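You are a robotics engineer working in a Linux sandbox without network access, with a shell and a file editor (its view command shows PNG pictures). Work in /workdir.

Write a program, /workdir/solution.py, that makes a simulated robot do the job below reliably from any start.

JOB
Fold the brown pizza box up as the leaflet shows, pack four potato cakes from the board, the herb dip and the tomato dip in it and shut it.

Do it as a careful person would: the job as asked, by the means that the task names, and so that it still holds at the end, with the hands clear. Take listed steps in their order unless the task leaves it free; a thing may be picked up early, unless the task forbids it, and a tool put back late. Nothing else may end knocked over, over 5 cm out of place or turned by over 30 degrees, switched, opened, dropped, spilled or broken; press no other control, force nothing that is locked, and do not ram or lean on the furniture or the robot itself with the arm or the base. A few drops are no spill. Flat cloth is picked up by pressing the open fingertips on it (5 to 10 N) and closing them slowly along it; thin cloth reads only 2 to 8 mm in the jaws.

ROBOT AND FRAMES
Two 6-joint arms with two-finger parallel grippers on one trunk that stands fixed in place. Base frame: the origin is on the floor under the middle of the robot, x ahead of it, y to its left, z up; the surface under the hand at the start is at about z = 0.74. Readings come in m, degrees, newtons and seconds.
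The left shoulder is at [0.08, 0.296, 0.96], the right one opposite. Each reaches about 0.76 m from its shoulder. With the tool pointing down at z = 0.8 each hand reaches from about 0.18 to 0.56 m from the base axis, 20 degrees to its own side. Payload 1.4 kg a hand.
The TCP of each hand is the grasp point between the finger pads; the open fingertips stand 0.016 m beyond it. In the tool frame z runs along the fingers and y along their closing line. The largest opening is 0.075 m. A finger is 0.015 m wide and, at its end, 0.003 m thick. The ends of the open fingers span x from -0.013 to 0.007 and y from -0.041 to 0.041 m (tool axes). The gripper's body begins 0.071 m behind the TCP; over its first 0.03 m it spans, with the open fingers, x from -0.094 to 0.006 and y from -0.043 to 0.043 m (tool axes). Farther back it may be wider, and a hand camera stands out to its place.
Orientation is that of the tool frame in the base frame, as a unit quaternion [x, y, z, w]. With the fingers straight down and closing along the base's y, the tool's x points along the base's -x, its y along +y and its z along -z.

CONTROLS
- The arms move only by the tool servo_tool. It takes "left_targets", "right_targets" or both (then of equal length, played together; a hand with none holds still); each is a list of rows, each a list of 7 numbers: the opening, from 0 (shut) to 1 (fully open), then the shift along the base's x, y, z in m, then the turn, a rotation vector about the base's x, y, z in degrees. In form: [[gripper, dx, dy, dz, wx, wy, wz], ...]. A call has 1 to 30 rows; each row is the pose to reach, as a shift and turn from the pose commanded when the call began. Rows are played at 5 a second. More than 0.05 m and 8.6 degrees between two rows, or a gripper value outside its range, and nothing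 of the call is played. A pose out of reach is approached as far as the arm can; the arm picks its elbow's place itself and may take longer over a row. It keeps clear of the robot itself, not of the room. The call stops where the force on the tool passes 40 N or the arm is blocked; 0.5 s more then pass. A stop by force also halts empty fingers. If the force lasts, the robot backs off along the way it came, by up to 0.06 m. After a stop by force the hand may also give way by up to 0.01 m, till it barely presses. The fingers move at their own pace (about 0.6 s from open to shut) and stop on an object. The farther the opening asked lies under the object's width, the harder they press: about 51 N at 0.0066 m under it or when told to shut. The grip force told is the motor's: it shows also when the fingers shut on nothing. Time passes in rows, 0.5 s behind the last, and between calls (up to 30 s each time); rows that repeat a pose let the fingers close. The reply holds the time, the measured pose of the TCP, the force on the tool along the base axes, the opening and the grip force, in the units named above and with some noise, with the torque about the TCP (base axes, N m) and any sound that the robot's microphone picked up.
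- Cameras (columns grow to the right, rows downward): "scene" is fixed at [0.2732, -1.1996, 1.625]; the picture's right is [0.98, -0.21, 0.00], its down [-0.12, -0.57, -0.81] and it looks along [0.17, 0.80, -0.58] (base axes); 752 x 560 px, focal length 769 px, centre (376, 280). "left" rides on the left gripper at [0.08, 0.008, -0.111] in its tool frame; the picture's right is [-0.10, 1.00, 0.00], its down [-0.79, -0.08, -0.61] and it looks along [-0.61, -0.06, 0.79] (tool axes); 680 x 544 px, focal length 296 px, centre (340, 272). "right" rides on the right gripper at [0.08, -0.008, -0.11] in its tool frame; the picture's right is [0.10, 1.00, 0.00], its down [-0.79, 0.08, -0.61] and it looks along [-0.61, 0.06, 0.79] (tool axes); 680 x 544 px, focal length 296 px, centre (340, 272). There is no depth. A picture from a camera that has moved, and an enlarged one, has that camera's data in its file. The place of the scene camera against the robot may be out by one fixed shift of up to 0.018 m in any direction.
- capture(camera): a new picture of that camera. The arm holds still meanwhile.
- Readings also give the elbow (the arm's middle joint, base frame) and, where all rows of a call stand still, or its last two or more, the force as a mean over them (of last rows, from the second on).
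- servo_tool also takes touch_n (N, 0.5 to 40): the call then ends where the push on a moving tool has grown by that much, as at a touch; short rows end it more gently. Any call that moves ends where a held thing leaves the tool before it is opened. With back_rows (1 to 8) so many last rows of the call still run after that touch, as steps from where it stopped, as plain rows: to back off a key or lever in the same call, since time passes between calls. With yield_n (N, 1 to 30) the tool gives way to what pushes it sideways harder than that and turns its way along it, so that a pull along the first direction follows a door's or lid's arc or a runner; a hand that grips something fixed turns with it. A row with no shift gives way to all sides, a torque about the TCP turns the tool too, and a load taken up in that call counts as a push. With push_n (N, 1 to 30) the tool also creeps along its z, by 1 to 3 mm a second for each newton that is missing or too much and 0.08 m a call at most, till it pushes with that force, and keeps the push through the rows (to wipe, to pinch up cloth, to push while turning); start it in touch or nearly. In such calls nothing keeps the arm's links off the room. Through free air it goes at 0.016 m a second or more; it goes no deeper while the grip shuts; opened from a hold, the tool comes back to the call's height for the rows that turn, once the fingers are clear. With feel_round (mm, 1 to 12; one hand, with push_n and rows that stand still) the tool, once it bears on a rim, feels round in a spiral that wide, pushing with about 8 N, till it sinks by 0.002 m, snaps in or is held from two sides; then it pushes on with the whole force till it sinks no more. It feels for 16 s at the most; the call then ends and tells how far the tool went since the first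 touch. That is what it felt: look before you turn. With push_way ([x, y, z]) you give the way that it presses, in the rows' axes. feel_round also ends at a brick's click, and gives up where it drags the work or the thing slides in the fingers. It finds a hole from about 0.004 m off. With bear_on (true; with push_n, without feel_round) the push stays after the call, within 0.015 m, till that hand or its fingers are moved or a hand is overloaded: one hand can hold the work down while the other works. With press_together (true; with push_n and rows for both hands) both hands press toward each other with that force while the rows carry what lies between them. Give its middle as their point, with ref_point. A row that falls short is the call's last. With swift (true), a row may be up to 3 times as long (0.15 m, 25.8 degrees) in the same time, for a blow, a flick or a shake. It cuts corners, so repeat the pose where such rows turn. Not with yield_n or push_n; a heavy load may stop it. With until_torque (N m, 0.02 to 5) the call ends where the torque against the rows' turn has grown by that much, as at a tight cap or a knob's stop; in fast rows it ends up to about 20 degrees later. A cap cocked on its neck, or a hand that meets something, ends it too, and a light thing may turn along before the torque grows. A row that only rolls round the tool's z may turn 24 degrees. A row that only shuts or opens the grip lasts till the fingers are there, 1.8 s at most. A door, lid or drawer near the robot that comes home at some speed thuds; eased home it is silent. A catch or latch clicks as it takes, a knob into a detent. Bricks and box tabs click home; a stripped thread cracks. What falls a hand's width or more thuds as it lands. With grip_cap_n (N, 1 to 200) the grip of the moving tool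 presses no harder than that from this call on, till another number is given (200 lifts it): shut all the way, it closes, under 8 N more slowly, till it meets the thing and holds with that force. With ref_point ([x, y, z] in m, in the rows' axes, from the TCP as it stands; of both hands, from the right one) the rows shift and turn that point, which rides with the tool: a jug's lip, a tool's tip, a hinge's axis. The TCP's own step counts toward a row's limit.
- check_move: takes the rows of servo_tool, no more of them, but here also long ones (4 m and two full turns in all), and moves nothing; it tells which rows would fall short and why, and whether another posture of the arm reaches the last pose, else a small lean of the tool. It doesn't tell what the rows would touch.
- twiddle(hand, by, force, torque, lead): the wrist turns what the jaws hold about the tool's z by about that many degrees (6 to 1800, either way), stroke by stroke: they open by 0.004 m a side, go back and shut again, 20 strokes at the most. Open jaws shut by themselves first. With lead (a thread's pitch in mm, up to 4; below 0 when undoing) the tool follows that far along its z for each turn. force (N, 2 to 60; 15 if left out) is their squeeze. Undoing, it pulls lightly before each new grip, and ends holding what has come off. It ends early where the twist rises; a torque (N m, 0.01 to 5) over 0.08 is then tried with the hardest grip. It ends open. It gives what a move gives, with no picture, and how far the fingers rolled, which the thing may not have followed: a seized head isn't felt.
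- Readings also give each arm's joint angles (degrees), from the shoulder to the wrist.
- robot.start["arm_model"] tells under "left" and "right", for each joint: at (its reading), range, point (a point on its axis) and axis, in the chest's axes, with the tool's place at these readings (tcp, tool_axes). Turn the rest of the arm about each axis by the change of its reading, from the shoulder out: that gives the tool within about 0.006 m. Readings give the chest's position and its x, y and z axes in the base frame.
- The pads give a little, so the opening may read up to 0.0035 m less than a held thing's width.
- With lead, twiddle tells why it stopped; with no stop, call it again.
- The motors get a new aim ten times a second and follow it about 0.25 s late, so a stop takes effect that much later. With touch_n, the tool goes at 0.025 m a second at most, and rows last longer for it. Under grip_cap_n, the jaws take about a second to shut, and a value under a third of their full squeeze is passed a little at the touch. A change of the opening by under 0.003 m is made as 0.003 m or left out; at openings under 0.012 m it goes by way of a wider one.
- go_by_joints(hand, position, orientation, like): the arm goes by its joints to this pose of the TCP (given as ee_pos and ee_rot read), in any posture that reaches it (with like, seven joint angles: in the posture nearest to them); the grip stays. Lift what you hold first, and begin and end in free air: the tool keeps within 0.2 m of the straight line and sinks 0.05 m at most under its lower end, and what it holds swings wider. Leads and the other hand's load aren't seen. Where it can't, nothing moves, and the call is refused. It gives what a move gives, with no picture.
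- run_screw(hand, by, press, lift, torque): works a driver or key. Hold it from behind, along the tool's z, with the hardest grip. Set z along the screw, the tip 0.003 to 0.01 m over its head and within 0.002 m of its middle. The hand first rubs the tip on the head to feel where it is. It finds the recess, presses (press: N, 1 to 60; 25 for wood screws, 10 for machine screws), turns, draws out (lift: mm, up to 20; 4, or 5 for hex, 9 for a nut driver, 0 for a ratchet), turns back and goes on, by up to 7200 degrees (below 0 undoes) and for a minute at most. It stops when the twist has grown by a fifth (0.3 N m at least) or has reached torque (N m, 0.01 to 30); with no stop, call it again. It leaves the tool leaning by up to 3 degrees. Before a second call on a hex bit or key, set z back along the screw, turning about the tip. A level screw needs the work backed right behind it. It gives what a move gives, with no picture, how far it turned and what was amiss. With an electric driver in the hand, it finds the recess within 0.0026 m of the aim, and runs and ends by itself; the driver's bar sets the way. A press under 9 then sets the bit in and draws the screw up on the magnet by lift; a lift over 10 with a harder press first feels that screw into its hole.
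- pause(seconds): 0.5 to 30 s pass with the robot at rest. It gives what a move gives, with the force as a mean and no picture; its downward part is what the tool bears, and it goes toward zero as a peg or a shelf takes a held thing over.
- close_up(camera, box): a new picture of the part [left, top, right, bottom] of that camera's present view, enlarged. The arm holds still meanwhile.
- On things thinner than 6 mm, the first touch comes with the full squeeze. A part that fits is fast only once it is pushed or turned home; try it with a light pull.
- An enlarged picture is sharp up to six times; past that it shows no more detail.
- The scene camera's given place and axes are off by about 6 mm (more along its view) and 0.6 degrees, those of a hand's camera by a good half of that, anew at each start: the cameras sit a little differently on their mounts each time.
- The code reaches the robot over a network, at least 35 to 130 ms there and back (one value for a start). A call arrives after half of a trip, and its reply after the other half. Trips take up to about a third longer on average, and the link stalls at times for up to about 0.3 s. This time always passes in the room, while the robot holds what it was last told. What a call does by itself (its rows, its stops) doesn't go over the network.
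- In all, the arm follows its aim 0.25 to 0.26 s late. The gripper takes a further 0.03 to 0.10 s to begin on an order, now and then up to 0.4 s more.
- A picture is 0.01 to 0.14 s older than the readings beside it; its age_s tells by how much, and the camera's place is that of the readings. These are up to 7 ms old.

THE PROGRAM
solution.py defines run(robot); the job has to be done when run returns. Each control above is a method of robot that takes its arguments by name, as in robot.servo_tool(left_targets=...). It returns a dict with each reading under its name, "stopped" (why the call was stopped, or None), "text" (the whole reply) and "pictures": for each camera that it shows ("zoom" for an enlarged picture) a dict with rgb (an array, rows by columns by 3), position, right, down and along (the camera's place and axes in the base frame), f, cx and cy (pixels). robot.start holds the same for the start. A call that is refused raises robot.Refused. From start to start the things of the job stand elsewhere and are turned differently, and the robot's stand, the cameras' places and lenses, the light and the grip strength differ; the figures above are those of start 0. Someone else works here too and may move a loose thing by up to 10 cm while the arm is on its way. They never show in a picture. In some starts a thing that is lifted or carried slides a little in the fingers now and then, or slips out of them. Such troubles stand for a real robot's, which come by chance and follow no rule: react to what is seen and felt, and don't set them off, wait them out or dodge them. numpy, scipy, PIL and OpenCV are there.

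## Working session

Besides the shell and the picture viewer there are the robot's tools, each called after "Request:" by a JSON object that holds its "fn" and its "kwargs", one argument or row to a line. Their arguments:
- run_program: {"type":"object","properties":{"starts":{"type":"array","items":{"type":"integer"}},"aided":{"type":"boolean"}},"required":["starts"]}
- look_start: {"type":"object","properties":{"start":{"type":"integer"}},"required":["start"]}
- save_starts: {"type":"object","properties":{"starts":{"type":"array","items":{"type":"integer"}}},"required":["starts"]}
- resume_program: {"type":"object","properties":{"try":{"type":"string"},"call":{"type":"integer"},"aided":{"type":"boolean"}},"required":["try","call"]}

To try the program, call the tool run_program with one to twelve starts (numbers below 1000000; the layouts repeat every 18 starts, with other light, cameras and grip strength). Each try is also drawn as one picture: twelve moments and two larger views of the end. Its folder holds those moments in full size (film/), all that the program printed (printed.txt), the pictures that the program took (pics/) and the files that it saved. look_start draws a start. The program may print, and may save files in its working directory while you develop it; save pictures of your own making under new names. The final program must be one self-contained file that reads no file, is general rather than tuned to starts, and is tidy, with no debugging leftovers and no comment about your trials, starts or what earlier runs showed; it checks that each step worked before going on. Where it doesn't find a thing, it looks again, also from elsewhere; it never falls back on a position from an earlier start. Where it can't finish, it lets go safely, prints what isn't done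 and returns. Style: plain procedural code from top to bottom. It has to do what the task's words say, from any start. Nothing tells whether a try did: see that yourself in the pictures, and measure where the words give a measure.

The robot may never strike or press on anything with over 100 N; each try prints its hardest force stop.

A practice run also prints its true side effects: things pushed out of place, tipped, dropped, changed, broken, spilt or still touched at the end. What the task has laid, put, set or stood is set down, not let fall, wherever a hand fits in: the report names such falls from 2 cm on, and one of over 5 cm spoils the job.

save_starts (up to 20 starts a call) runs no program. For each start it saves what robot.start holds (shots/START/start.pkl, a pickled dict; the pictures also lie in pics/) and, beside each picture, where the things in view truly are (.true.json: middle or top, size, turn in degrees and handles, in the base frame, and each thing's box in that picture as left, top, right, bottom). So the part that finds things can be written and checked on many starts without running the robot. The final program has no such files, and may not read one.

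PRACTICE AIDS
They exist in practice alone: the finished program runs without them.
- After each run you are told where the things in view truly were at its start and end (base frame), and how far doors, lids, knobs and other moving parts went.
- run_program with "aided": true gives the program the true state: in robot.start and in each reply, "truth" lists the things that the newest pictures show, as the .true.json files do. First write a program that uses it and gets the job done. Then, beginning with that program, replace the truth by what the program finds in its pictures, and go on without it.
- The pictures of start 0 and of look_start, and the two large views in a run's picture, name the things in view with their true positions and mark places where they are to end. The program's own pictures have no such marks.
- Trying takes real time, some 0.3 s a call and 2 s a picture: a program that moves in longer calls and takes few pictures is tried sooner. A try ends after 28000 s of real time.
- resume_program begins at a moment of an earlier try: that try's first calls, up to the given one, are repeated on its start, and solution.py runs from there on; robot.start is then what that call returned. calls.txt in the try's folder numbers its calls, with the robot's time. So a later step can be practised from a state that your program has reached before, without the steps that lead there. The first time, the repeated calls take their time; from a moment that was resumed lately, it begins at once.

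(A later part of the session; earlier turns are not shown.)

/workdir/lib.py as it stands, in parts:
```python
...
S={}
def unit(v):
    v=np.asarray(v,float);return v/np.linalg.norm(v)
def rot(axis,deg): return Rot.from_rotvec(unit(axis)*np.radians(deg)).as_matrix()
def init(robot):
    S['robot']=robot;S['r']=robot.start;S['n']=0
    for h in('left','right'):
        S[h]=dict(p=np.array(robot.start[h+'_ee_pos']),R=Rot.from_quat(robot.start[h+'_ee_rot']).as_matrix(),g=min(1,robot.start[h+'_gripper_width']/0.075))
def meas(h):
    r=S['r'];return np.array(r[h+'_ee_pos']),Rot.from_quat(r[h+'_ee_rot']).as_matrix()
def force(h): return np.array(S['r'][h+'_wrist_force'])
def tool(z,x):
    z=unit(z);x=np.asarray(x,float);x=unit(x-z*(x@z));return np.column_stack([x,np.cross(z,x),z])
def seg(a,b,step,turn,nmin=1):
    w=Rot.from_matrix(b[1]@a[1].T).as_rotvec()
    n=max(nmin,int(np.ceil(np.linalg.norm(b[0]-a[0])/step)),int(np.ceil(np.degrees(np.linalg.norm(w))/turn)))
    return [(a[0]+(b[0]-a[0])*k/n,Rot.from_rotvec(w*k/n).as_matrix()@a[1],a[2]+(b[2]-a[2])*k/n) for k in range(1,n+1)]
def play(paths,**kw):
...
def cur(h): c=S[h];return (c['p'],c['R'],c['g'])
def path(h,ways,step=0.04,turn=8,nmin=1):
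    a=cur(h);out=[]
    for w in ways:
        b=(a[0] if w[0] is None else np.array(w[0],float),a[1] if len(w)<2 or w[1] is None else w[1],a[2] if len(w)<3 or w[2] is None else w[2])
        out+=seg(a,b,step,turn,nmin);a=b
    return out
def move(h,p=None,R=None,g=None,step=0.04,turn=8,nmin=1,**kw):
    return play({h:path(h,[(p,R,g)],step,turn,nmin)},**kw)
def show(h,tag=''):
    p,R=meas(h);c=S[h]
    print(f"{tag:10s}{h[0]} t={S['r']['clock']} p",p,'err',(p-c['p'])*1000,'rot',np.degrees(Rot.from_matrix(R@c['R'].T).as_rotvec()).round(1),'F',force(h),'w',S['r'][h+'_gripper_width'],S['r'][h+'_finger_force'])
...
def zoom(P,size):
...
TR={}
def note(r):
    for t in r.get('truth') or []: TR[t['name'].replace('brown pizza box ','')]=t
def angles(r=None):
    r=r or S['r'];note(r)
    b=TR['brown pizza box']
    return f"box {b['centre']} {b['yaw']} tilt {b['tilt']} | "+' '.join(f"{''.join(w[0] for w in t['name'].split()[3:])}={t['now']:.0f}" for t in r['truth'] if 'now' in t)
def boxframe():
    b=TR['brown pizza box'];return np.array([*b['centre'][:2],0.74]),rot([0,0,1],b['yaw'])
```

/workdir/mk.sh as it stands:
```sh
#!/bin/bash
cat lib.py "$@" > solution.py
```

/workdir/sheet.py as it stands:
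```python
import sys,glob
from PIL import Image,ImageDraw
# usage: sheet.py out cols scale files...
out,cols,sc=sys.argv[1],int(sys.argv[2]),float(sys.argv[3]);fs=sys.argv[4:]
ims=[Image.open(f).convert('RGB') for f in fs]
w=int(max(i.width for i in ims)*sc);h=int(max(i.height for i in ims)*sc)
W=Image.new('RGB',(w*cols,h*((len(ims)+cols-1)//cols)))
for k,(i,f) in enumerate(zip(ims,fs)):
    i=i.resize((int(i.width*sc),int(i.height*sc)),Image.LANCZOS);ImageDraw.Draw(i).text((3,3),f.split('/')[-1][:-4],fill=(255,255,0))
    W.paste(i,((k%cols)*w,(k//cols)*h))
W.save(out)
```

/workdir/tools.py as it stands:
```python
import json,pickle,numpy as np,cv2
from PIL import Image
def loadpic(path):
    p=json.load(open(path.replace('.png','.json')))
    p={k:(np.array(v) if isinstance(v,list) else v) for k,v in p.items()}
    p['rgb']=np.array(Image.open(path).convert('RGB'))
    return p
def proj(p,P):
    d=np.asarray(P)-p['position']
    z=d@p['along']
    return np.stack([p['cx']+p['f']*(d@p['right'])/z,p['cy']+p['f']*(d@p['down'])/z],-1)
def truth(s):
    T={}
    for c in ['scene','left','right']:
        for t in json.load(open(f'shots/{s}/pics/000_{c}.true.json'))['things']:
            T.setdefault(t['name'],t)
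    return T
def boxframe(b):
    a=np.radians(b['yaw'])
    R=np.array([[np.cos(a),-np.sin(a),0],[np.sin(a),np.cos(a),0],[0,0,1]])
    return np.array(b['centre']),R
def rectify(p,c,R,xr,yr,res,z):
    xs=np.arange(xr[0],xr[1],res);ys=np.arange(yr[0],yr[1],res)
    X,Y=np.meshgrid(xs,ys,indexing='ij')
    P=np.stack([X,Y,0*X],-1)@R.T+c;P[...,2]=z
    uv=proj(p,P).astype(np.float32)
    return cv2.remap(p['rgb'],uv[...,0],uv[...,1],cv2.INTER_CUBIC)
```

```bash
cd /workdir; cat > e2.py <<'EOF'
def run(robot):
    init(robot)
    note(robot.start)
    c,B=boxframe()
    W=lambda x,y,z: c+B@np.array([x,y,z])
    h='right'
    R=tool([0,0,-1],B@[0,1,0])
    move(h,W(0.125,0,0.08),R,1);move(h,nmin=2);show(h)
    move(h,W(0.125,0,0.03),step=0.02);show(h)
    r=move(h,W(0.125,0,0.0),step=0.004,touch_n=5);show(h,'touch');print(r['text'])
    print(angles(zoom(W(0.1,0,0.02),0.25)))
    robot.capture(camera='right')
    move(h,g=0.7,nmin=4,grip_cap_n=8);show(h,'close');print(angles())
    print(angles(zoom(W(0.1,0,0.02),0.25)))
    p,R,g=cur(h)
    piv=W(0.09,0,0.003)
    for a in(8,16):
        Q=rot(B@[0,-1,0],a)
        move(h,piv+Q@(p-piv),Q@R,g-0.01*a,nmin=3);show(h,'rot');print(angles())
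        print(angles(zoom(W(0.1,0,0.02),0.25)))
    move(h,g=0,nmin=8);show(h,'close');print(angles())
    print(angles(zoom(W(0.1,0,0.02),0.25)))
    move(h,g=0.6,nmin=4);show(h,'open');print(angles())
    move(h,cur(h)[0]+[0,0,0.1]);print(angles())
    print(angles(zoom(W(0.1,0,0.02),0.25)))
EOF
./mk.sh e2.py
```

```text
(no output)
```

Request:
{"fn": "run_program", "kwargs": {
  "starts": [4],
  "aided": true
}}

```text
start 4: the program ran to its end; ended at 19 s after 17 calls; force stops 0; side effects: none; picture: runs/005_start4/film.png
truly, at the start (base frame, m): brown pizza box middle [0.509, -0.236, 0.741], turned 158.0 degrees; potato cake middle [0.569, 0.151, 0.758], turned -22.0 degrees; brown pizza box inside top [0.509, -0.237, 0.743], turned 158.0 degrees; potato cake middle [0.482, 0.069, 0.758], turned 48.0 degrees; potato cake middle [0.568, 0.065, 0.758], turned -92.0 degrees; potato cake middle [0.482, 0.155, 0.758], turned 118.0 degrees; herb dip middle [0.391, 0.071, 0.761], turned 88.0 degrees; tomato dip middle [0.394, 0.157, 0.761], turned 88.0 degrees; brown pizza box right side middle [0.396, -0.189, 0.741], turned to 0.0 degrees (shut 90.0, open 0.0); brown pizza box right front ear middle [0.445, -0.071, 0.741], turned to -0.0 degrees (shut 90.0, open 0.0); brown pizza box right back ear middle [0.348, -0.306, 0.741], turned to 0.0 degrees (shut 90.0, open 0.0); brown pizza box front wall middle [0.558, -0.118, 0.741], turned to -0.0 degrees (shut 90.0, open 0.0); board middle [0.48, 0.111, 0.744], turned 88.0 degrees; brown pizza box wall top middle [0.569, -0.091, 0.741], turned to -0.0 degrees (shut 90.0, open 0.0); brown pizza box back wall middle [0.461, -0.353, 0.741], turned to -0.0 degrees (shut 90.0, open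 0.0); brown pizza box inner wall middle [0.58, -0.065, 0.741], turned to 0.0 degrees (shut 90.0, open 0.0)
truly, at the end (base frame, m): brown pizza box middle [0.505, -0.235, 0.741], turned 159.0 degrees; potato cake middle [0.569, 0.151, 0.758], turned -22.0 degrees; brown pizza box inside top [0.504, -0.237, 0.743], turned 159.0 degrees; potato cake middle [0.482, 0.069, 0.758], turned 48.0 degrees; potato cake middle [0.568, 0.065, 0.758], turned -92.0 degrees; potato cake middle [0.482, 0.155, 0.758], turned 118.0 degrees; herb dip middle [0.391, 0.071, 0.761], turned 88.0 degrees; tomato dip middle [0.394, 0.157, 0.761], turned 88.0 degrees; brown pizza box right side middle [0.391, -0.191, 0.742], turned to 0.0 degrees (shut 90.0, open 0.0); brown pizza box right front ear middle [0.437, -0.072, 0.742], turned to 0.1 degrees (shut 90.0, open 0.0); brown pizza box right back ear middle [0.345, -0.309, 0.742], turned to 0.0 degrees (shut 90.0, open 0.0); brown pizza box front wall middle [0.551, -0.116, 0.742], turned to 0.0 degrees (shut 90.0, open 0.0); brown pizza box back wall middle [0.459, -0.354, 0.741], turned to -0.0 degrees (shut 90.0, open 0.0); brown pizza box wall top middle [0.561, -0.089, 0.742], turned to 0.0 degrees (shut 90.0, open 0.0); brown pizza box inner wall middle [0.572, -0.063, 0.742], turned to -0.0 degrees (shut 90.0, open 0.0); brown pizza box left side middle [0.619, -0.279, 0.742], turned to 0.0 degrees (shut 90.0, open 0.0)
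truly, parts that move: brown pizza box right side turns from 90 (shut) to 0 (open) degrees: 0 at the start, 0 to 0.9 on the way, 0 at the end; brown pizza box right front ear turns from 90 (shut) to 0 (open) degrees: -0 at the start, -0 to 0.1 on the way, 0.1 at the end; brown pizza box right back ear turns from 90 (shut) to 0 (open) degrees: 0 at the start, 0 to 0 on the way, 0 at the end; brown pizza box front wall turns from 90 (shut) to 0 (open) degrees: -0 at the start, -0 to 0.1 on the way, 0 at the end; brown pizza box wall top turns from 90 (shut) to 0 (open) degrees: -0 at the start, -0 to -0 on the way, 0 at the end; brown pizza box back wall turns from 90 (shut) to 0 (open) degrees: -0 at the start, -0 to -0 on the way, -0 at the end; brown pizza box inner wall turns from 90 (shut) to 0 (open) degrees: 0 at the start, 0 to 0 on the way, -0 at the end; brown pizza box left side turns from 90 (shut) to 0 (open) degrees: 0 at the start, 0 to 0 on the way, 0 at the end
1.3  0.6  6.5] w 0.0748 0.1
clock: 7.0
left_ee_pos: [0.291, 0.1632, 1.0188]
left_ee_rot: [0.001, 1.0, -0.006, -0.002]
left_wrist_force: [0.1, -0.1, 0.4]
left_ft_torque: [0.01, 0.0, -0.01]
left_gripper_width: 0.075
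left_finger_force: 0.0
left_joint angles: [26.1, 8.1, 0.0, 87.1, 84.7, 89.3, 26.0]
left_elbow: [0.1109, 0.275, 1.2211]
right_ee_pos: [0.3972, -0.1833, 0.7565]
right_ee_rot: [-0.558, 0.83, 0.002, 0.008]
right_wrist_force: [-1.3, 0.6, 6.5]
right_ft_torque: [-0.05, -0.08, -0.01]
right_gripper_width: 0.0748
right_finger_force: 0.1
right_joint angles: [23.9, 40.5, 0.0, 103.7, 34.9, 89.7, -44.0]
right_elbow: [0.2349, -0.2231, 1.1609]
right joints allow a turn about the tool's z of: [170.0, -70.0]
chest position: [-0.0003, 0.0001, 0.9601]
chest axes: [[1.0, 0.0, 0.0001], [0.0, 1.0, 0.0], [-0.0001, 0.0, 1.0]]
box [0.509, -0.236, 0.741] 158.0 tilt 0 | rs=0 rfe=0 rbe=0 fw=0 bw=0 wt=-0 iw=-0 ls=0
close     r t=9.8 p [ 0.3996 -0.1839  0.756 ] err [ 6.498   5.2742 16.    ] rot [ 0.5 -1.5 -0.3] F [-1.7  3.3 14.4] w 0.0543 12.8
box [0.511, -0.236, 0.741] 158.0 tilt 0 | rs=1 rfe=0 rbe=0 fw=0 bw=0 wt=-0 iw=-0 ls=0
box [0.512, -0.237, 0.741] 158.0 tilt 0 | rs=1 rfe=0 rbe=0 fw=0 bw=0 wt=-0 iw=-0 ls=-0
rot       r t=11.7 p [ 0.401  -0.185   0.7595] err [ 7.9693  4.1454 14.5997] rot [-0.1 -2.7 -0. ] F [-3.2 -0.9  5.1] w 0.0453 0.1
box [0.513, -0.237, 0.741] 158.0 tilt 0 | rs=1 rfe=0 rbe=0 fw=0 bw=0 wt=-0 iw=-0 ls=0
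box [0.513, -0.237, 0.741] 158.0 tilt 0 | rs=1 rfe=0 rbe=0 fw=0 bw=0 wt=-0 iw=-0 ls=0
rot       r t=13.0 p [ 0.4036 -0.1865  0.7627] err [10.0076  2.8723 12.9365] rot [-0.4 -3.3 -0.4] F [-4.8 -0.4  5.2] w 0.0422 0.1
box [0.512, -0.237, 0.741] 158.0 tilt 0 | rs=1 rfe=0 rbe=0 fw=0 bw=0 wt=-0 iw=-0 ls=0
box [0.512, -0.237, 0.741] 158.0 tilt 0 | rs=1 rfe=0 rbe=0 fw=0 bw=0 wt=-0 iw=-0 ls=0
close     r t=16.2 p [ 0.4013 -0.1869  0.7585] err [7.7076 2.4723 8.7365] rot [ 0.  -2.4  0.1] F [-3.  -0.2  2.4] w 0.0 38.2
box [0.503, -0.232, 0.741] 159.0 tilt 0 | rs=-0 rfe=0 rbe=0 fw=0 bw=0 wt=0 iw=-0 ls=0
box [0.503, -0.232, 0.741] 159.0 tilt 0 | rs=-0 rfe=0 rbe=0 fw=0 bw=0 wt=0 iw=-0 ls=0
open      r t=17.9 p [ 0.3867 -0.1831  0.7645] err [-6.8924  6.2723 14.7365] rot [ 0.9  1.6 -0.4] F [-2.8  0.3  6.6] w 0.0443 0.0
box [0.505, -0.235, 0.741] 159.0 tilt 0 | rs=0 rfe=0 rbe=0 fw=0 bw=0 wt=0 iw=-0 ls=0
box [0.505, -0.235, 0.741] 159.0 tilt 0 | rs=0 rfe=0 rbe=0 fw=0 bw=-0 wt=0 iw=-0 ls=0
box [0.505, -0.235, 0.741] 159.0 tilt 0 | rs=0 rfe=0 rbe=0 fw=0 bw=-0 wt=0 iw=-0 ls=0
```

```bash
cd /workdir; head -5 runs/005_start4/printed.txt; python3 sheet.py v/s.png 3 0.7 runs/005_start4/pics/*zoom.png
```

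```text
          r t=3.5 p [ 0.3941 -0.1846  0.8277] err [0.998  4.5742 7.7   ] rot [ 0.6 -0.5 -0. ] F [-2.  -0.2  2.5] w 0.075 0.0
          r t=4.8 p [ 0.3932 -0.1849  0.7784] err [0.098  4.2742 8.4   ] rot [ 0.3  0.1 -0.2] F [1.  1.2 3. ] w 0.075 0.1
touch     r t=7.0 p [ 0.3972 -0.1833  0.7565] err [ 4.098   5.8742 16.5   ] rot [ 0.7 -0.6 -0.2] F [-1.3  0.6  6.5] w 0.0748 0.1
clock: 7.0
left_ee_pos: [0.291, 0.1632, 1.0188]
```

View /workdir/v/s.png

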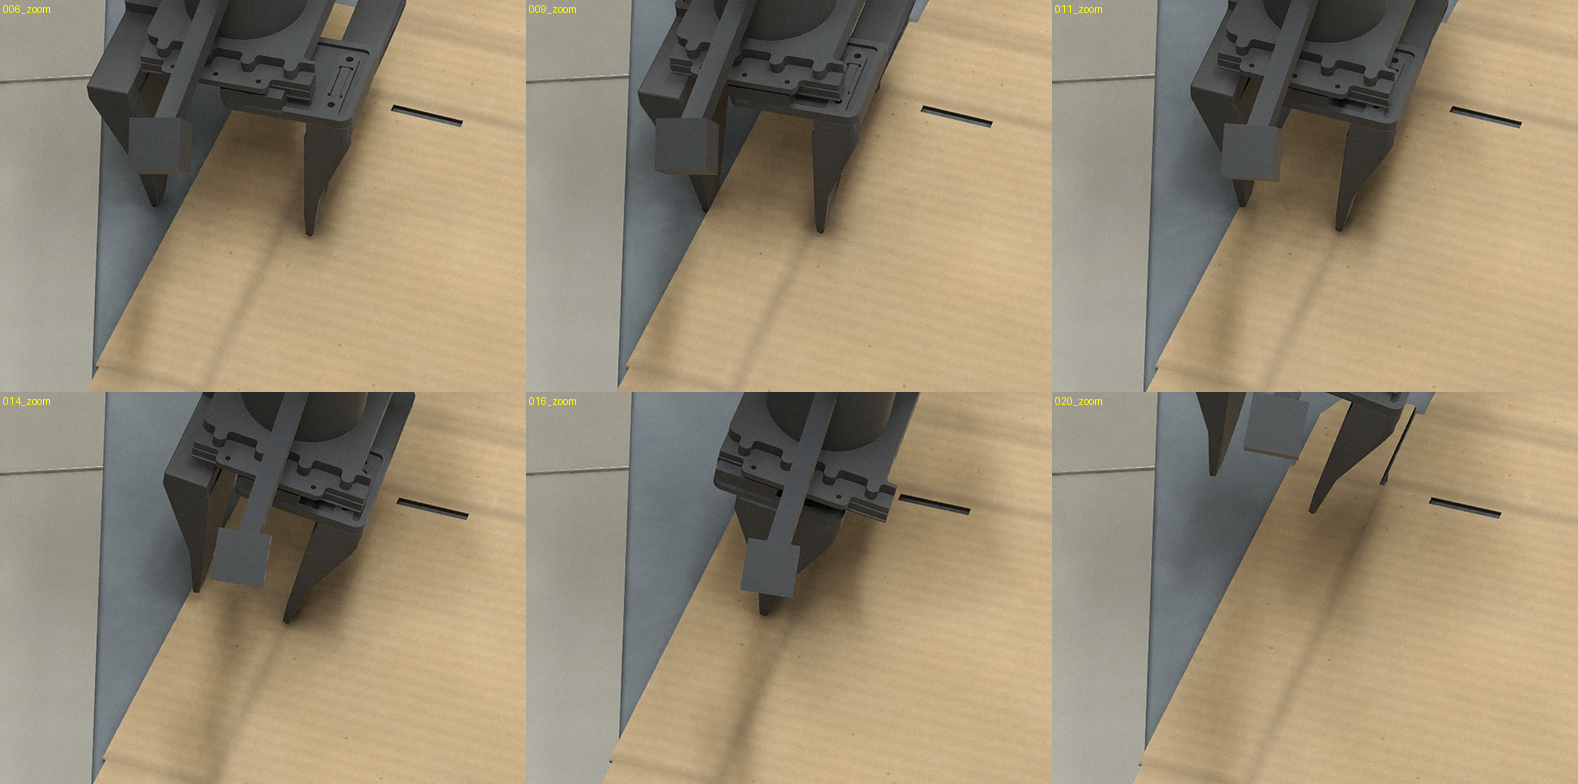

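```bash
cd /workdir; cat >> lib.py <<'EOF'
JJ=[0,1,3,4,5,6]
def model(h):
    if h+'M' not in S:
        m=S['robot'].start['arm_model'][h] if 'arm_model' in S['robot'].start else MODEL[h]
        S[h+'M']=dict(at=np.array(m['at'])[JJ],pt=np.array(m['point'])[JJ]+[0,0,0.96],ax=np.array([unit(m['axis'][j]) for j in JJ]),
            rng=np.array(m['range'])[JJ],tcp=np.array(m['tcp'])+[0,0,0.96],R=Rot.from_matrix(np.array(m['tool_axes']).T).as_matrix())
    return S[h+'M']
def rodr(a,t):
    K=np.array([[0,-a[2],a[1]],[a[2],0,-a[0]],[-a[1],a[0],0]]);return np.eye(3)+np.sin(t)*K+(1-np.cos(t))*K@K
def fk(h,q,jac=False):
    m=model(h);R=np.eye(3);t=np.zeros(3);ax=[];pt=[]
    for j in range(6):
        ax.append(R@m['ax'][j]);pt.append(R@m['pt'][j]+t)
        Q=rodr(m['ax'][j],np.radians(q[j]-m['at'][j]))
        t=t+R@(m['pt'][j]-Q@m['pt'][j]);R=R@Q
    p=R@m['tcp']+t;Rt=R@m['R']
    if not jac: return p,Rt
    ax=np.array(ax);pt=np.array(pt)
    return p,Rt,np.vstack([np.cross(ax,p-pt).T,ax.T]),pt
def ik(h,p,R,q0,it=30):
    q=np.array(q0,float);m=model(h)
    for _ in range(it):
        pp,RR,J,_=fk(h,q,True)
        e=np.r_[p-pp,Rot.from_matrix(R@RR.T).as_rotvec()*0.2];J[3:]*=0.2
        if np.abs(e).max()<2e-5: break
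        dq=np.degrees(np.linalg.solve(J.T@J+1e-5*np.eye(6),J.T@e))
        q=np.clip(q+dq*min(1,25/np.abs(dq).max()),m['rng'][:,0],m['rng'][:,1])
    return q,np.linalg.norm(e)
def joints(h): return np.array(S['r'][h+'_joint angles'])[JJ]
EOF
cat > e3.py <<'EOF'
import pickle
def run(robot):
    init(robot)
    rng=np.random.default_rng(1);log=[]
    q0={'right':np.array([10,35,95,50,90,0.]),'left':np.array([0,35,95,50,90,0.])}
    for k in range(60):
        big=k%4==0
        paths={};qs={}
        for h in q0:
            if big: qs[h]=q0[h]+rng.uniform(-1,1,6)*[15,10,15,15,15,40]-[0,12,0,0,0,0]
            else: qs[h]=log[-1]['qc'][h]+rng.uniform(-1,1,6)*[3,3,3,5,5,5]
            p,R=fk(h,qs[h]);paths[h]=path(h,[(p,R,None)],0.03 if big else 0.005,6 if big else 2)
        r=play(paths)
        log.append(dict(qc=qs,qm={h:joints(h) for h in q0},meas={h:meas(h) for h in q0},F={h:np.r_[force(h),r[h+'_ft_torque']] for h in q0}))
    pickle.dump((log,robot.start['arm_model']),open('log.pkl','wb'))
EOF
./mk.sh e3.py
```

```text
(no output)
```

Request:
{"fn": "run_program", "kwargs": {
  "starts": [4,5]
}}

```text
start 4: the program ran to its end; ended at 116 s after 60 calls; force stops 0; side effects: none; picture: runs/006_start4/film.png
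truly, at the start (base frame, m): brown pizza box middle [0.509, -0.236, 0.741], turned 158.0 degrees; potato cake middle [0.569, 0.151, 0.758], turned -22.0 degrees; brown pizza box inside top [0.509, -0.237, 0.743], turned 158.0 degrees; potato cake middle [0.482, 0.069, 0.758], turned 48.0 degrees; potato cake middle [0.568, 0.065, 0.758], turned -92.0 degrees; potato cake middle [0.482, 0.155, 0.758], turned 118.0 degrees; herb dip middle [0.391, 0.071, 0.761], turned 88.0 degrees; tomato dip middle [0.394, 0.157, 0.761], turned 88.0 degrees; brown pizza box right side middle [0.396, -0.189, 0.741], turned to 0.0 degrees (shut 90.0, open 0.0); brown pizza box right front ear middle [0.445, -0.071, 0.741], turned to -0.0 degrees (shut 90.0, open 0.0); brown pizza box right back ear middle [0.348, -0.306, 0.741], turned to 0.0 degrees (shut 90.0, open 0.0); brown pizza box front wall middle [0.558, -0.118, 0.741], turned to -0.0 degrees (shut 90.0, open 0.0); board middle [0.48, 0.111, 0.744], turned 88.0 degrees; brown pizza box wall top middle [0.569, -0.091, 0.741], turned to -0.0 degrees (shut 90.0, open 0.0); brown pizza box back wall middle [0.461, -0.353, 0.741], turned to -0.0 degrees (shut 90.0, open 0.0); brown pizza box inner wall middle [0.58, -0.065, 0.741], turned to 0.0 degrees (shut 90.0, open 0.0)
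truly, at the end (base frame, m): brown pizza box middle [0.509, -0.236, 0.741], turned 158.0 degrees; potato cake middle [0.569, 0.151, 0.758], turned -22.0 degrees; brown pizza box inside top [0.509, -0.237, 0.743], turned 158.0 degrees; potato cake middle [0.482, 0.069, 0.758], turned 48.0 degrees; potato cake middle [0.568, 0.065, 0.758], turned -92.0 degrees; potato cake middle [0.482, 0.155, 0.758], turned 118.0 degrees; herb dip middle [0.391, 0.071, 0.761], turned 88.0 degrees; tomato dip middle [0.394, 0.157, 0.761], turned 88.0 degrees; brown pizza box back wall middle [0.461, -0.353, 0.741], turned to -0.0 degrees (shut 90.0, open 0.0); brown pizza box right back ear middle [0.348, -0.306, 0.741], turned to 0.0 degrees (shut 90.0, open 0.0); brown pizza box lid middle [0.414, -0.466, 0.741], turned to 0.0 degrees (shut 90.0, open 0.0); brown pizza box right lid wing middle [0.309, -0.426, 0.741], turned to 0.0 degrees (shut 90.0, open 0.0); board middle [0.48, 0.111, 0.744], turned 88.0 degrees; brown pizza box right side middle [0.396, -0.189, 0.741], turned to 0.0 degrees (shut 90.0, open 0.0); brown pizza box left back ear middle [0.574, -0.399, 0.741], turned to 0.0 degrees (shut 90.0, open 0.0); brown pizza box left lid wing middle [0.516, -0.512, 0.741], turned to 0.0 degrees (shut 90.0, open 0.0)
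truly, parts that move: brown pizza box right side turns from 90 (shut) to 0 (open) degrees: 0 at the start, 0 to 0 on the way, 0 at the end; brown pizza box right front ear turns from 90 (shut) to 0 (open) degrees: -0 at the start, -0 to -0 on the way, -0 at the end; brown pizza box right back ear turns from 90 (shut) to 0 (open) degrees: 0 at the start, 0 to 0 on the way, 0 at the end; brown pizza box front wall turns from 90 (shut) to 0 (open) degrees: -0 at the start, -0 to -0 on the way, -0 at the end; brown pizza box wall top turns from 90 (shut) to 0 (open) degrees: -0 at the start, -0 to -0 on the way, -0 at the end; brown pizza box back wall turns from 90 (shut) to 0 (open) degrees: -0 at the start, -0 to -0 on the way, -0 at the end; brown pizza box inner wall turns from 90 (shut) to 0 (open) degrees: 0 at the start, 0 to 0 on the way, 0 at the end; brown pizza box left side turns from 90 (shut) to 0 (open) degrees: 0 at the start, 0 to 0 on the way, 0 at the end

start 5: the program ran to its end; ended at 115 s after 60 calls; force stops 0; side effects: none; picture: runs/006_start5/film.png
truly, at the start (base frame, m): brown pizza box middle [0.463, -0.121, 0.741], turned 173.0 degrees; potato cake middle [0.554, 0.168, 0.758], turned -106.0 degrees; brown pizza box inside top [0.463, -0.123, 0.743], turned 173.0 degrees; potato cake middle [0.468, 0.16, 0.758], turned -176.0 degrees; potato cake middle [0.463, 0.247, 0.758], turned -36.0 degrees; potato cake middle [0.549, 0.256, 0.758], turned 34.0 degrees; herb dip middle [0.455, 0.338, 0.761], turned 4.0 degrees; tomato dip middle [0.541, 0.344, 0.761], turned 4.0 degrees; brown pizza box right side middle [0.342, -0.107, 0.741], turned to 0.0 degrees (shut 90.0, open 0.0); brown pizza box right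 front ear middle [0.357, 0.019, 0.741], turned to -0.0 degrees (shut 90.0, open 0.0); brown pizza box right back ear middle [0.327, -0.233, 0.741], turned to 0.0 degrees (shut 90.0, open 0.0); brown pizza box front wall middle [0.478, 0.005, 0.741], turned to -0.0 degrees (shut 90.0, open 0.0); brown pizza box wall top middle [0.481, 0.034, 0.741], turned to -0.0 degrees (shut 90.0, open 0.0); brown pizza box inner wall middle [0.485, 0.062, 0.741], turned to 0.0 degrees (shut 90.0, open 0.0); brown pizza box back wall middle [0.448, -0.248, 0.741], turned to -0.0 degrees (shut 90.0, open 0.0); brown pizza box right lid wing middle [0.322, -0.359, 0.741], turned to 0.0 degrees (shut 90.0, open 0.0)
truly, at the end (base frame, m): brown pizza box middle [0.463, -0.121, 0.741], turned 173.0 degrees; potato cake middle [0.554, 0.168, 0.758], turned -106.0 degrees; brown pizza box inside top [0.463, -0.123, 0.743], turned 173.0 degrees; potato cake middle [0.468, 0.16, 0.758], turned -176.0 degrees; potato cake middle [0.463, 0.247, 0.758], turned -36.0 degrees; potato cake middle [0.549, 0.256, 0.758], turned 34.0 degrees; herb dip middle [0.455, 0.338, 0.761], turned 4.0 degrees; tomato dip middle [0.541, 0.344, 0.761], turned 4.0 degrees; board middle [0.505, 0.253, 0.744], turned 4.0 degrees; brown pizza box lid middle [0.434, -0.369, 0.741], turned to 0.0 degrees (shut 90.0, open 0.0); brown pizza box right lid wing middle [0.322, -0.359, 0.741], turned to 0.0 degrees (shut 90.0, open 0.0); brown pizza box back wall middle [0.448, -0.248, 0.741], turned to -0.0 degrees (shut 90.0, open 0.0); brown pizza box right back ear middle [0.327, -0.233, 0.741], turned to 0.0 degrees (shut 90.0, open 0.0); brown pizza box lid flap middle [0.421, -0.486, 0.741], turned to 0.0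 degrees (shut 90.0, open 0.0); brown pizza box left lid wing middle [0.545, -0.385, 0.741], turned to 0.0 degrees (shut 90.0, open 0.0); brown pizza box left back ear middle [0.57, -0.261, 0.741], turned to 0.0 degrees (shut 90.0, open 0.0)
truly, parts that move: brown pizza box right side turns from 90 (shut) to 0 (open) degrees: 0 at the start, 0 to 0 on the way, 0 at the end; brown pizza box right front ear turns from 90 (shut) to 0 (open) degrees: -0 at the start, -0 to -0 on the way, -0 at the end; brown pizza box right back ear turns from 90 (shut) to 0 (open) degrees: 0 at the start, 0 to 0 on the way, 0 at the end; brown pizza box front wall turns from 90 (shut) to 0 (open) degrees: -0 at the start, -0 to -0 on the way, -0 at the end; brown pizza box wall top turns from 90 (shut) to 0 (open) degrees: -0 at the start, -0 to -0 on the way, -0 at the end; brown pizza box inner wall turns from 90 (shut) to 0 (open) degrees: 0 at the start, 0 to 0 on the way, 0 at the end; brown pizza box back wall turns from 90 (shut) to 0 (open) degrees: -0 at the start, -0 to -0 on the way, -0 at the end; brown pizza box right lid wing turns from 90 (shut) to 0 (open) degrees: 0 at the start, 0 to 0 on the way, 0 at the end
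```

```bash
cd /workdir; cat > a1.py <<'EOF'
from lib import *
import pickle
import matplotlib; matplotlib.use('Agg'); import matplotlib.pyplot as plt
fig,A=plt.subplots(4,6,figsize=(18,10))
for si,s in enumerate((4,5)):
    log,am=pickle.load(open(f'runs/006_start{s}/log.pkl','rb'))
    class Rb: start={'arm_model':am}
    S.clear();S['robot']=Rb
    for hi,h in enumerate(('left','right')):
        e=np.array([fk(h,l['qm'][h])[0]-l['meas'][h][0] for l in log]);print(s,h,'fk err',e.mean(0)*1000,e.std(0)*1000)
        qm=np.array([ik(h,*l['meas'][h],l['qm'][h])[0] for l in log]);qc=np.array([l['qc'][h] for l in log])
        d=np.diff(qm,axis=0);er=(qc-qm)[1:]
        for j in range(6):
            A[si*2+hi,j].scatter(np.clip(d[:,j],-5,5),er[:,j],c=np.arange(1,60)%4==0,s=12,cmap='bwr');A[si*2+hi,j].grid()
        tau=np.array([fk(h,q,True)[2].T@l['F'][h] for q,l in zip(qm,log)])[1:]
        print(' k Nm/deg',[round(np.polyfit(er[:,j],tau[:,j],1)[0],3) for j in range(6)],[round(np.corrcoef(er[:,j],tau[:,j])[0,1],2) for j in range(6)])
plt.tight_layout();plt.savefig('v/s.png',dpi=80)
EOF
python3 a1.py
```

```text
Traceback (most recent call last):
  File "/workdir/a1.py", line 3, in <module>
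    import matplotlib; matplotlib.use('Agg'); import matplotlib.pyplot as plt
    ^^^^^^^^^^^^^^^^^
ModuleNotFoundError: No module named 'matplotlib'
```

```bash
cd /workdir; cat > a1.py <<'EOF'
from lib import *
import pickle,cv2
im=np.full((4*220,6*260,3),255,np.uint8)
for si,s in enumerate((4,5)):
    log,am=pickle.load(open(f'runs/006_start{s}/log.pkl','rb'))
    class Rb: start={'arm_model':am}
    S.clear();S['robot']=Rb
    for hi,h in enumerate(('left','right')):
        e=np.array([fk(h,l['qm'][h])[0]-l['meas'][h][0] for l in log]);print(s,h,'fk err',e.mean(0)*1000,e.std(0)*1000)
        qm=np.array([ik(h,*l['meas'][h],l['qm'][h])[0] for l in log]);qc=np.array([l['qc'][h] for l in log])
        d=np.diff(qm,axis=0);er=(qc-qm)[1:]
        for j in range(6):
            ox,oy=130+260*j,110+220*(si*2+hi)
            for k in (-2,-1,0,1,2): cv2.line(im,(ox-115,oy-45*k),(ox+115,oy-45*k),(200,200,200))
            cv2.line(im,(ox,oy-100),(ox,oy+100),(200,200,200))
            for k in range(59): cv2.circle(im,(int(ox+22*np.clip(d[k,j],-5,5)),int(oy-45*er[k,j])),2,(0,0,255) if (k+1)%4==0 else (255,0,0),-1)
        tau=np.array([fk(h,q,True)[2].T@l['F'][h] for q,l in zip(qm,log)])[1:]
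        print(' k Nm/deg',[round(np.polyfit(er[:,j],tau[:,j],1)[0],3).item() for j in range(6)],[round(np.corrcoef(er[:,j],tau[:,j])[0,1],2).item() for j in range(6)])
cv2.imwrite('v/s.png',im)
EOF
python3 a1.py
```

```text
4 left fk err [ 0.0006  0.0156 -0.0248] [0.2284 0.2191 0.1859]
 k Nm/deg [-0.545, -0.007, -1.397, 0.117, -0.068, -0.032] [-0.73, -0.01, -0.88, 0.1, -0.4, -0.33]
4 right fk err [ 0.0063 -0.0548  0.0364] [0.2461 0.256  0.2782]
 k Nm/deg [-0.671, -0.075, -1.46, -0.123, -0.043, -0.069] [-0.68, -0.12, -0.9, -0.1, -0.23, -0.66]
5 left fk err [0.083  0.0175 0.0582] [0.1927 0.2262 0.2204]
 k Nm/deg [-0.532, 0.025, -1.333, 0.158, -0.071, -0.028] [-0.73, 0.04, -0.89, 0.15, -0.4, -0.28]
5 right fk err [-0.054  -0.0458  0.0089] [0.1841 0.2371 0.2351]
 k Nm/deg [-0.431, -0.094, -1.339, -0.119, -0.033, -0.054] [-0.5, -0.13, -0.89, -0.12, -0.14, -0.56]
```

View /workdir/v/s.png

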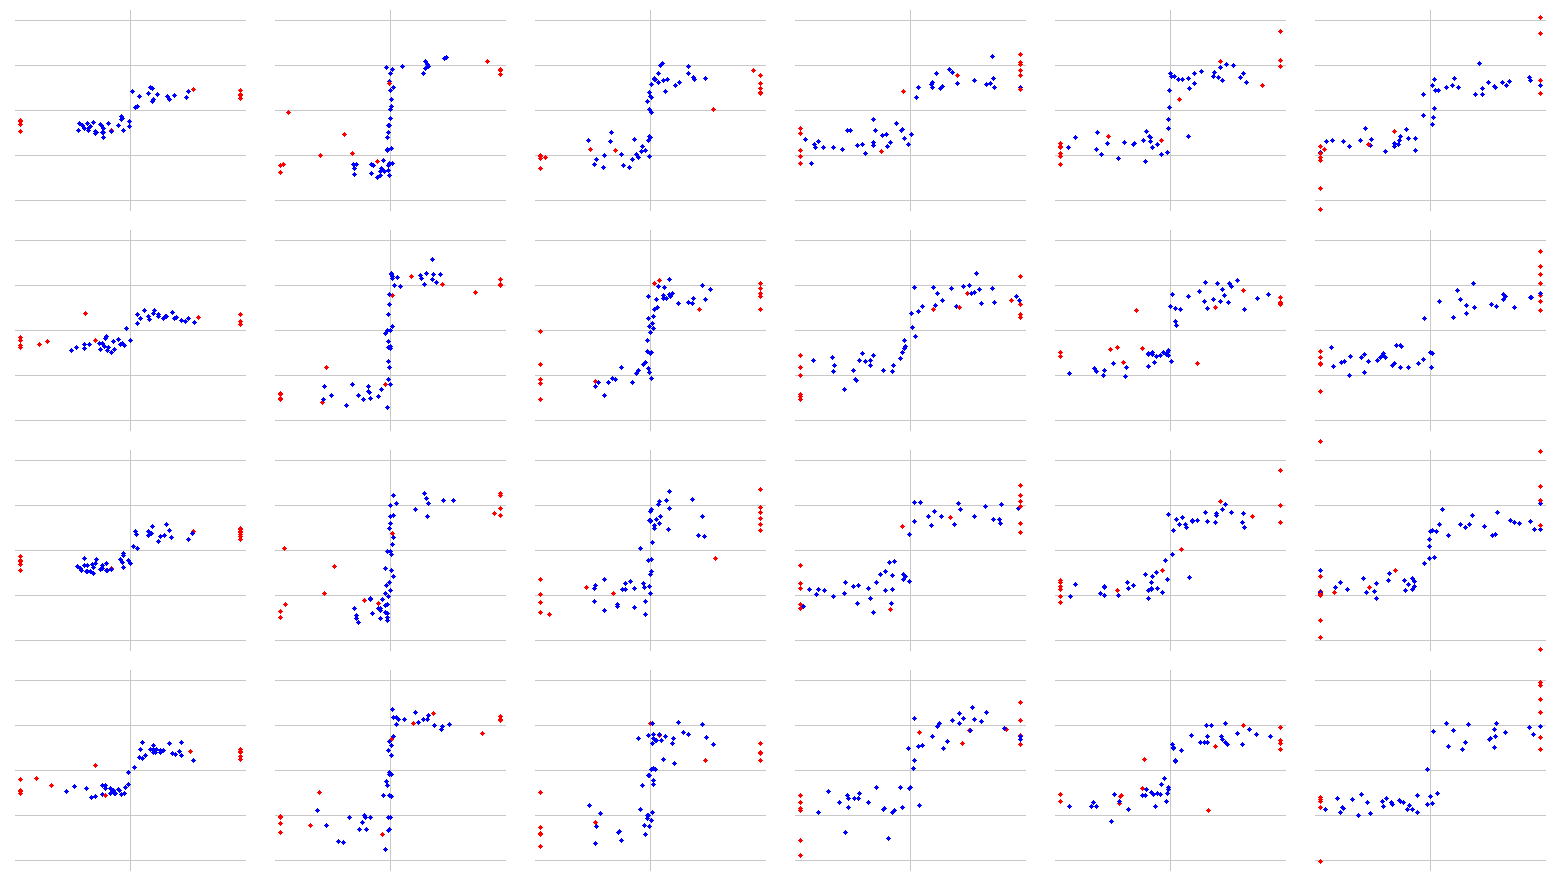

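```bash
cd /workdir
cat > a2.py <<'EOF'
from tools import *
from scipy.optimize import least_squares
from scipy.spatial.transform import Rotation as Rot
np.set_printoptions(precision=1,suppress=True)
for s in range(18):
    out=f'{s:2d} '
    for c in ('left','right','scene'):
        p=loadpic(f'shots/{s}/pics/000_{c}.png')
        T=[t for t in json.load(open(f'shots/{s}/pics/000_{c}.true.json'))['things'] if 'box' in t and ('cake' in t['name'] or 'dip' in t['name']) and min(t['box'][:2])>0 and t['box'][2]<679 and t['box'][3]<543]
        if len(T)<3: out+=f' {c} ---------';continue
        P=np.array([t['centre'] for t in T]);uv=np.array([[(t['box'][0]+t['box'][2])/2,(t['box'][1]+t['box'][3])/2] for t in T])
        d=(uv-[p['cx'],p['cy']])/p['f'];ray=p['along']+d[:,:1]*p['right']+d[:,1:]*p['down']
        Q=p['position']+ray*((P[:,2]-p['position'][2])/ray[:,2])[:,None]
        out+=f' {c} {len(T)} {(Q-P).mean(0)[:2]*1000} sd {(Q-P).std(0)[:2]*1000}'
    print(out)
EOF
python3 a2.py
```

```text
 0  left 6 [ 5.7 -3.6] sd [1.  2.8] right 6 [ 20.2 -16.5] sd [9.  8.2] scene 4 [  5.2 -20.7] sd [0.5 0.7]
 1  left 6 [18.7  7.4] sd [4.9 3.1] right 5 [-21.8  -0.1] sd [5.7 1.5] scene 6 [-1.5  5. ] sd [0.5 1.2]
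 2  left 6 [-18.8  19.8] sd [2.6 3.8] right 3 [51.7 73.3] sd [11.7 10.8] scene 6 [ 8.7 13.9] sd [1.1 0.8]
 3  left 6 [-11.    3.9] sd [2.5 9.3] right 6 [-8.8 -5.4] sd [5.9 1.9] scene 6 [ 3.  -7.3] sd [ 2.1 11.3]
 4  left 6 [-13.8  11.2] sd [4.9 2. ] right 4 [16.4 18. ] sd [6.3 3.7] scene 6 [ 3.7 -7.5] sd [1.3 1.8]
 5  left 5 [-33.  -12.2] sd [5.7 2.8] right 5 [-11.2   5.9] sd [4.7 2.6] scene 6 [-6.2 -8.8] sd [1.1 0.6]
 6  left 4 [7.  4.4] sd [2.1 4.4] right 5 [13.8 37.1] sd [3.5 5.8] scene 6 [-2.9  1.4] sd [0.7 0.3]
 7  left 6 [-11.  -17.3] sd [7.2 6.4] right 4 [ 2.8 34.7] sd [1.7 3.5] scene 6 [1.7 1.2] sd [1.  2.7]
 8  left 6 [ 4.5 -3.5] sd [2.7 1.8] right 4 [-23.6  -0.3] sd [5.1 4.7] scene 6 [ -8.5 -20.4] sd [1.  1.2]
 9  left 6 [17.1 31. ] sd [2.1 2.6] right 6 [-1.6 -6.8] sd [1.5 1.4] scene 5 [10.1  4.6] sd [4.5 9.1]
10  left --------- right 6 [-3.  18.6] sd [1.4 1.8] scene 5 [15.1 25.8] sd [0.9 1.4]
11  left 4 [-15.1 -26.4] sd [3. 4.] right 6 [-42.8 -60.1] sd [12.6 11.4] scene 6 [-12.3  -4. ] sd [0.5 1.2]
12  left 5 [ 0.1 35. ] sd [6.8 8.8] right 5 [47.6 48.6] sd [12.2  7.5] scene 6 [  6.3 -19.1] sd [0.6 1.8]
13  left 5 [-9.4 -8.7] sd [6.3 7.5] right 5 [30.6 44.1] sd [9.7 9.4] scene 5 [-6.  -6.5] sd [0.9 2.9]
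14  left 6 [-20.5   6.7] sd [3.7 0.7] right 5 [15.5 30.3] sd [4.4 9.1] scene 6 [-28.2 -32.4] sd [1.2 2.6]
15  left 6 [  1.3 -11. ] sd [2.6 3.6] right 6 [-6.  -1.3] sd [2.4 2.7] scene 5 [-4.4 -2.2] sd [8.3 2.6]
16  left 6 [-16.1  15. ] sd [3.5 1.2] right 5 [ 2.3 17.2] sd [3.3 3.9] scene 6 [-2.6  3.1] sd [1.  1.5]
17  left 4 [-5.3 -8.6] sd [2.5 1.3] right 5 [ 3.1 19. ] sd [7.6 4.3] scene 6 [ -9.9 -10.1] sd [2.4 6. ]
```

```bash
cd /workdir; cat >> lib.py <<'EOF'
DB=np.array([0.35,1.2,0.9,0.75,0.75,0.75])
def jinit(h):
    if h+'q' not in S:
        q=ik(h,*meas(h),joints(h))[0];S[h+'q']=q;S[h+'s']=np.zeros(6)
def qmeas(h): return ik(h,*meas(h),joints(h))[0]
def jplay(qs,**kw):
    """qs: hand -> list of (q,g); friction is fed forward"""
    paths={}
    for h,v in qs.items():
        out=[]
        for q,g in v:
            d=q-S[h+'q'];S[h+'s']=np.clip(S[h+'s']+d/0.08,-1,1);S[h+'q']=q
            out.append((*fk(h,q+S[h+'s']*DB),g))
        paths[h]=out
    n=max(len(v) for v in paths.values());paths={h:v+[v[-1]]*(n-len(v)) for h,v in paths.items()}
    fin={h:[] for h in paths};last={h:cur(h) for h in paths}
    for k in range(n):
        m=max(len(seg(last[h],paths[h][k],0.048,8.3)) for h in paths)
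        for h in paths:
            fin[h]+=seg(last[h],paths[h][k],0.048,8.3,m);last[h]=paths[h][k]
    return play(fin,**kw)
def jline(h,q,g=None,deg=5):
    jinit(h);q0=S[h+'q'];n=max(1,int(np.ceil(np.abs(q-q0).max()/deg)));g0=S[h]['g'];g=g0 if g is None else g
    return [(q0+(q-q0)*k/n,g0+(g-g0)*k/n) for k in range(1,n+1)]+[(q,g)]
EOF
cat > e4.py <<'EOF'
import pickle
def run(robot):
    init(robot);note(robot.start);c,B=boxframe()
    rng=np.random.default_rng(1);log=[]
    for h in('left','right'): jinit(h)
    park={'left':np.array([-20,0,95,80,90,0.]),'right':np.array([-45,0,95,80,90,0.])}
    for h,o in(('right','left'),('left','right')):
        jplay({o:jline(o,park[o])})
        if h=='left':
            for P in ([0,0.1,0],[0,-0.1,0],[0,0.28,0]):
                r=zoom(c+B@P,0.75 if P[1]==0.1 else 0.42);log.append(dict(h='scene',pic=r['pictures']['zoom']))
        k=0
        while k<30:
            q=np.array([rng.uniform(-25,45) if h=='right' else rng.uniform(15,60),rng.uniform(10,65),rng.uniform(40,125),rng.uniform(0,85),rng.uniform(55,125),rng.uniform(-110,110)])
            p,R=fk(h,q);cam=p+R@[0.08,0,-0.11];al=R@[-0.61,0,0.79]
            if not(0.86<p[2]<0.96 and R[2,2]<-0.6 and al[2]<-0.6 and 0.3<p[0]<0.56 and cam[2]>0.9):continue
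            hit=B.T@(cam+al*(0.74-cam[2])/al[2]-c)
            if abs(hit[0])>0.14 or not -0.16<hit[1]<0.3: continue
            k+=1
            jplay({h:jline(h,q,float(k%2))})
            r=S['r']=robot.capture(camera=h)
            log.append(dict(h=h,qd=q,s=S[h+'s'].copy(),pic=r['pictures'][h],g=k%2,r={a:b for a,b in r.items() if a not in('pictures','truth')}))
            if h+'_ee_pos' in r: print(h,(qmeas(h)-q).round(2),((meas(h)[0]-p)*1000).round(1))
    pickle.dump((log,robot.start['arm_model'],TR),open('log.pkl','wb'))
EOF
./mk.sh e4.py; sed -i "s/r=S\['r'\]=robot.capture(camera=h)/qm=qmeas(h);r=robot.capture(camera=h)/; s/qd=q,/qd=q,qm=qm,meas=meas(h),/; s/if h+'_ee_pos' in r: print/if k<4: print/" e4.py; ./mk.sh e4.py
```

```text
(no output)
```

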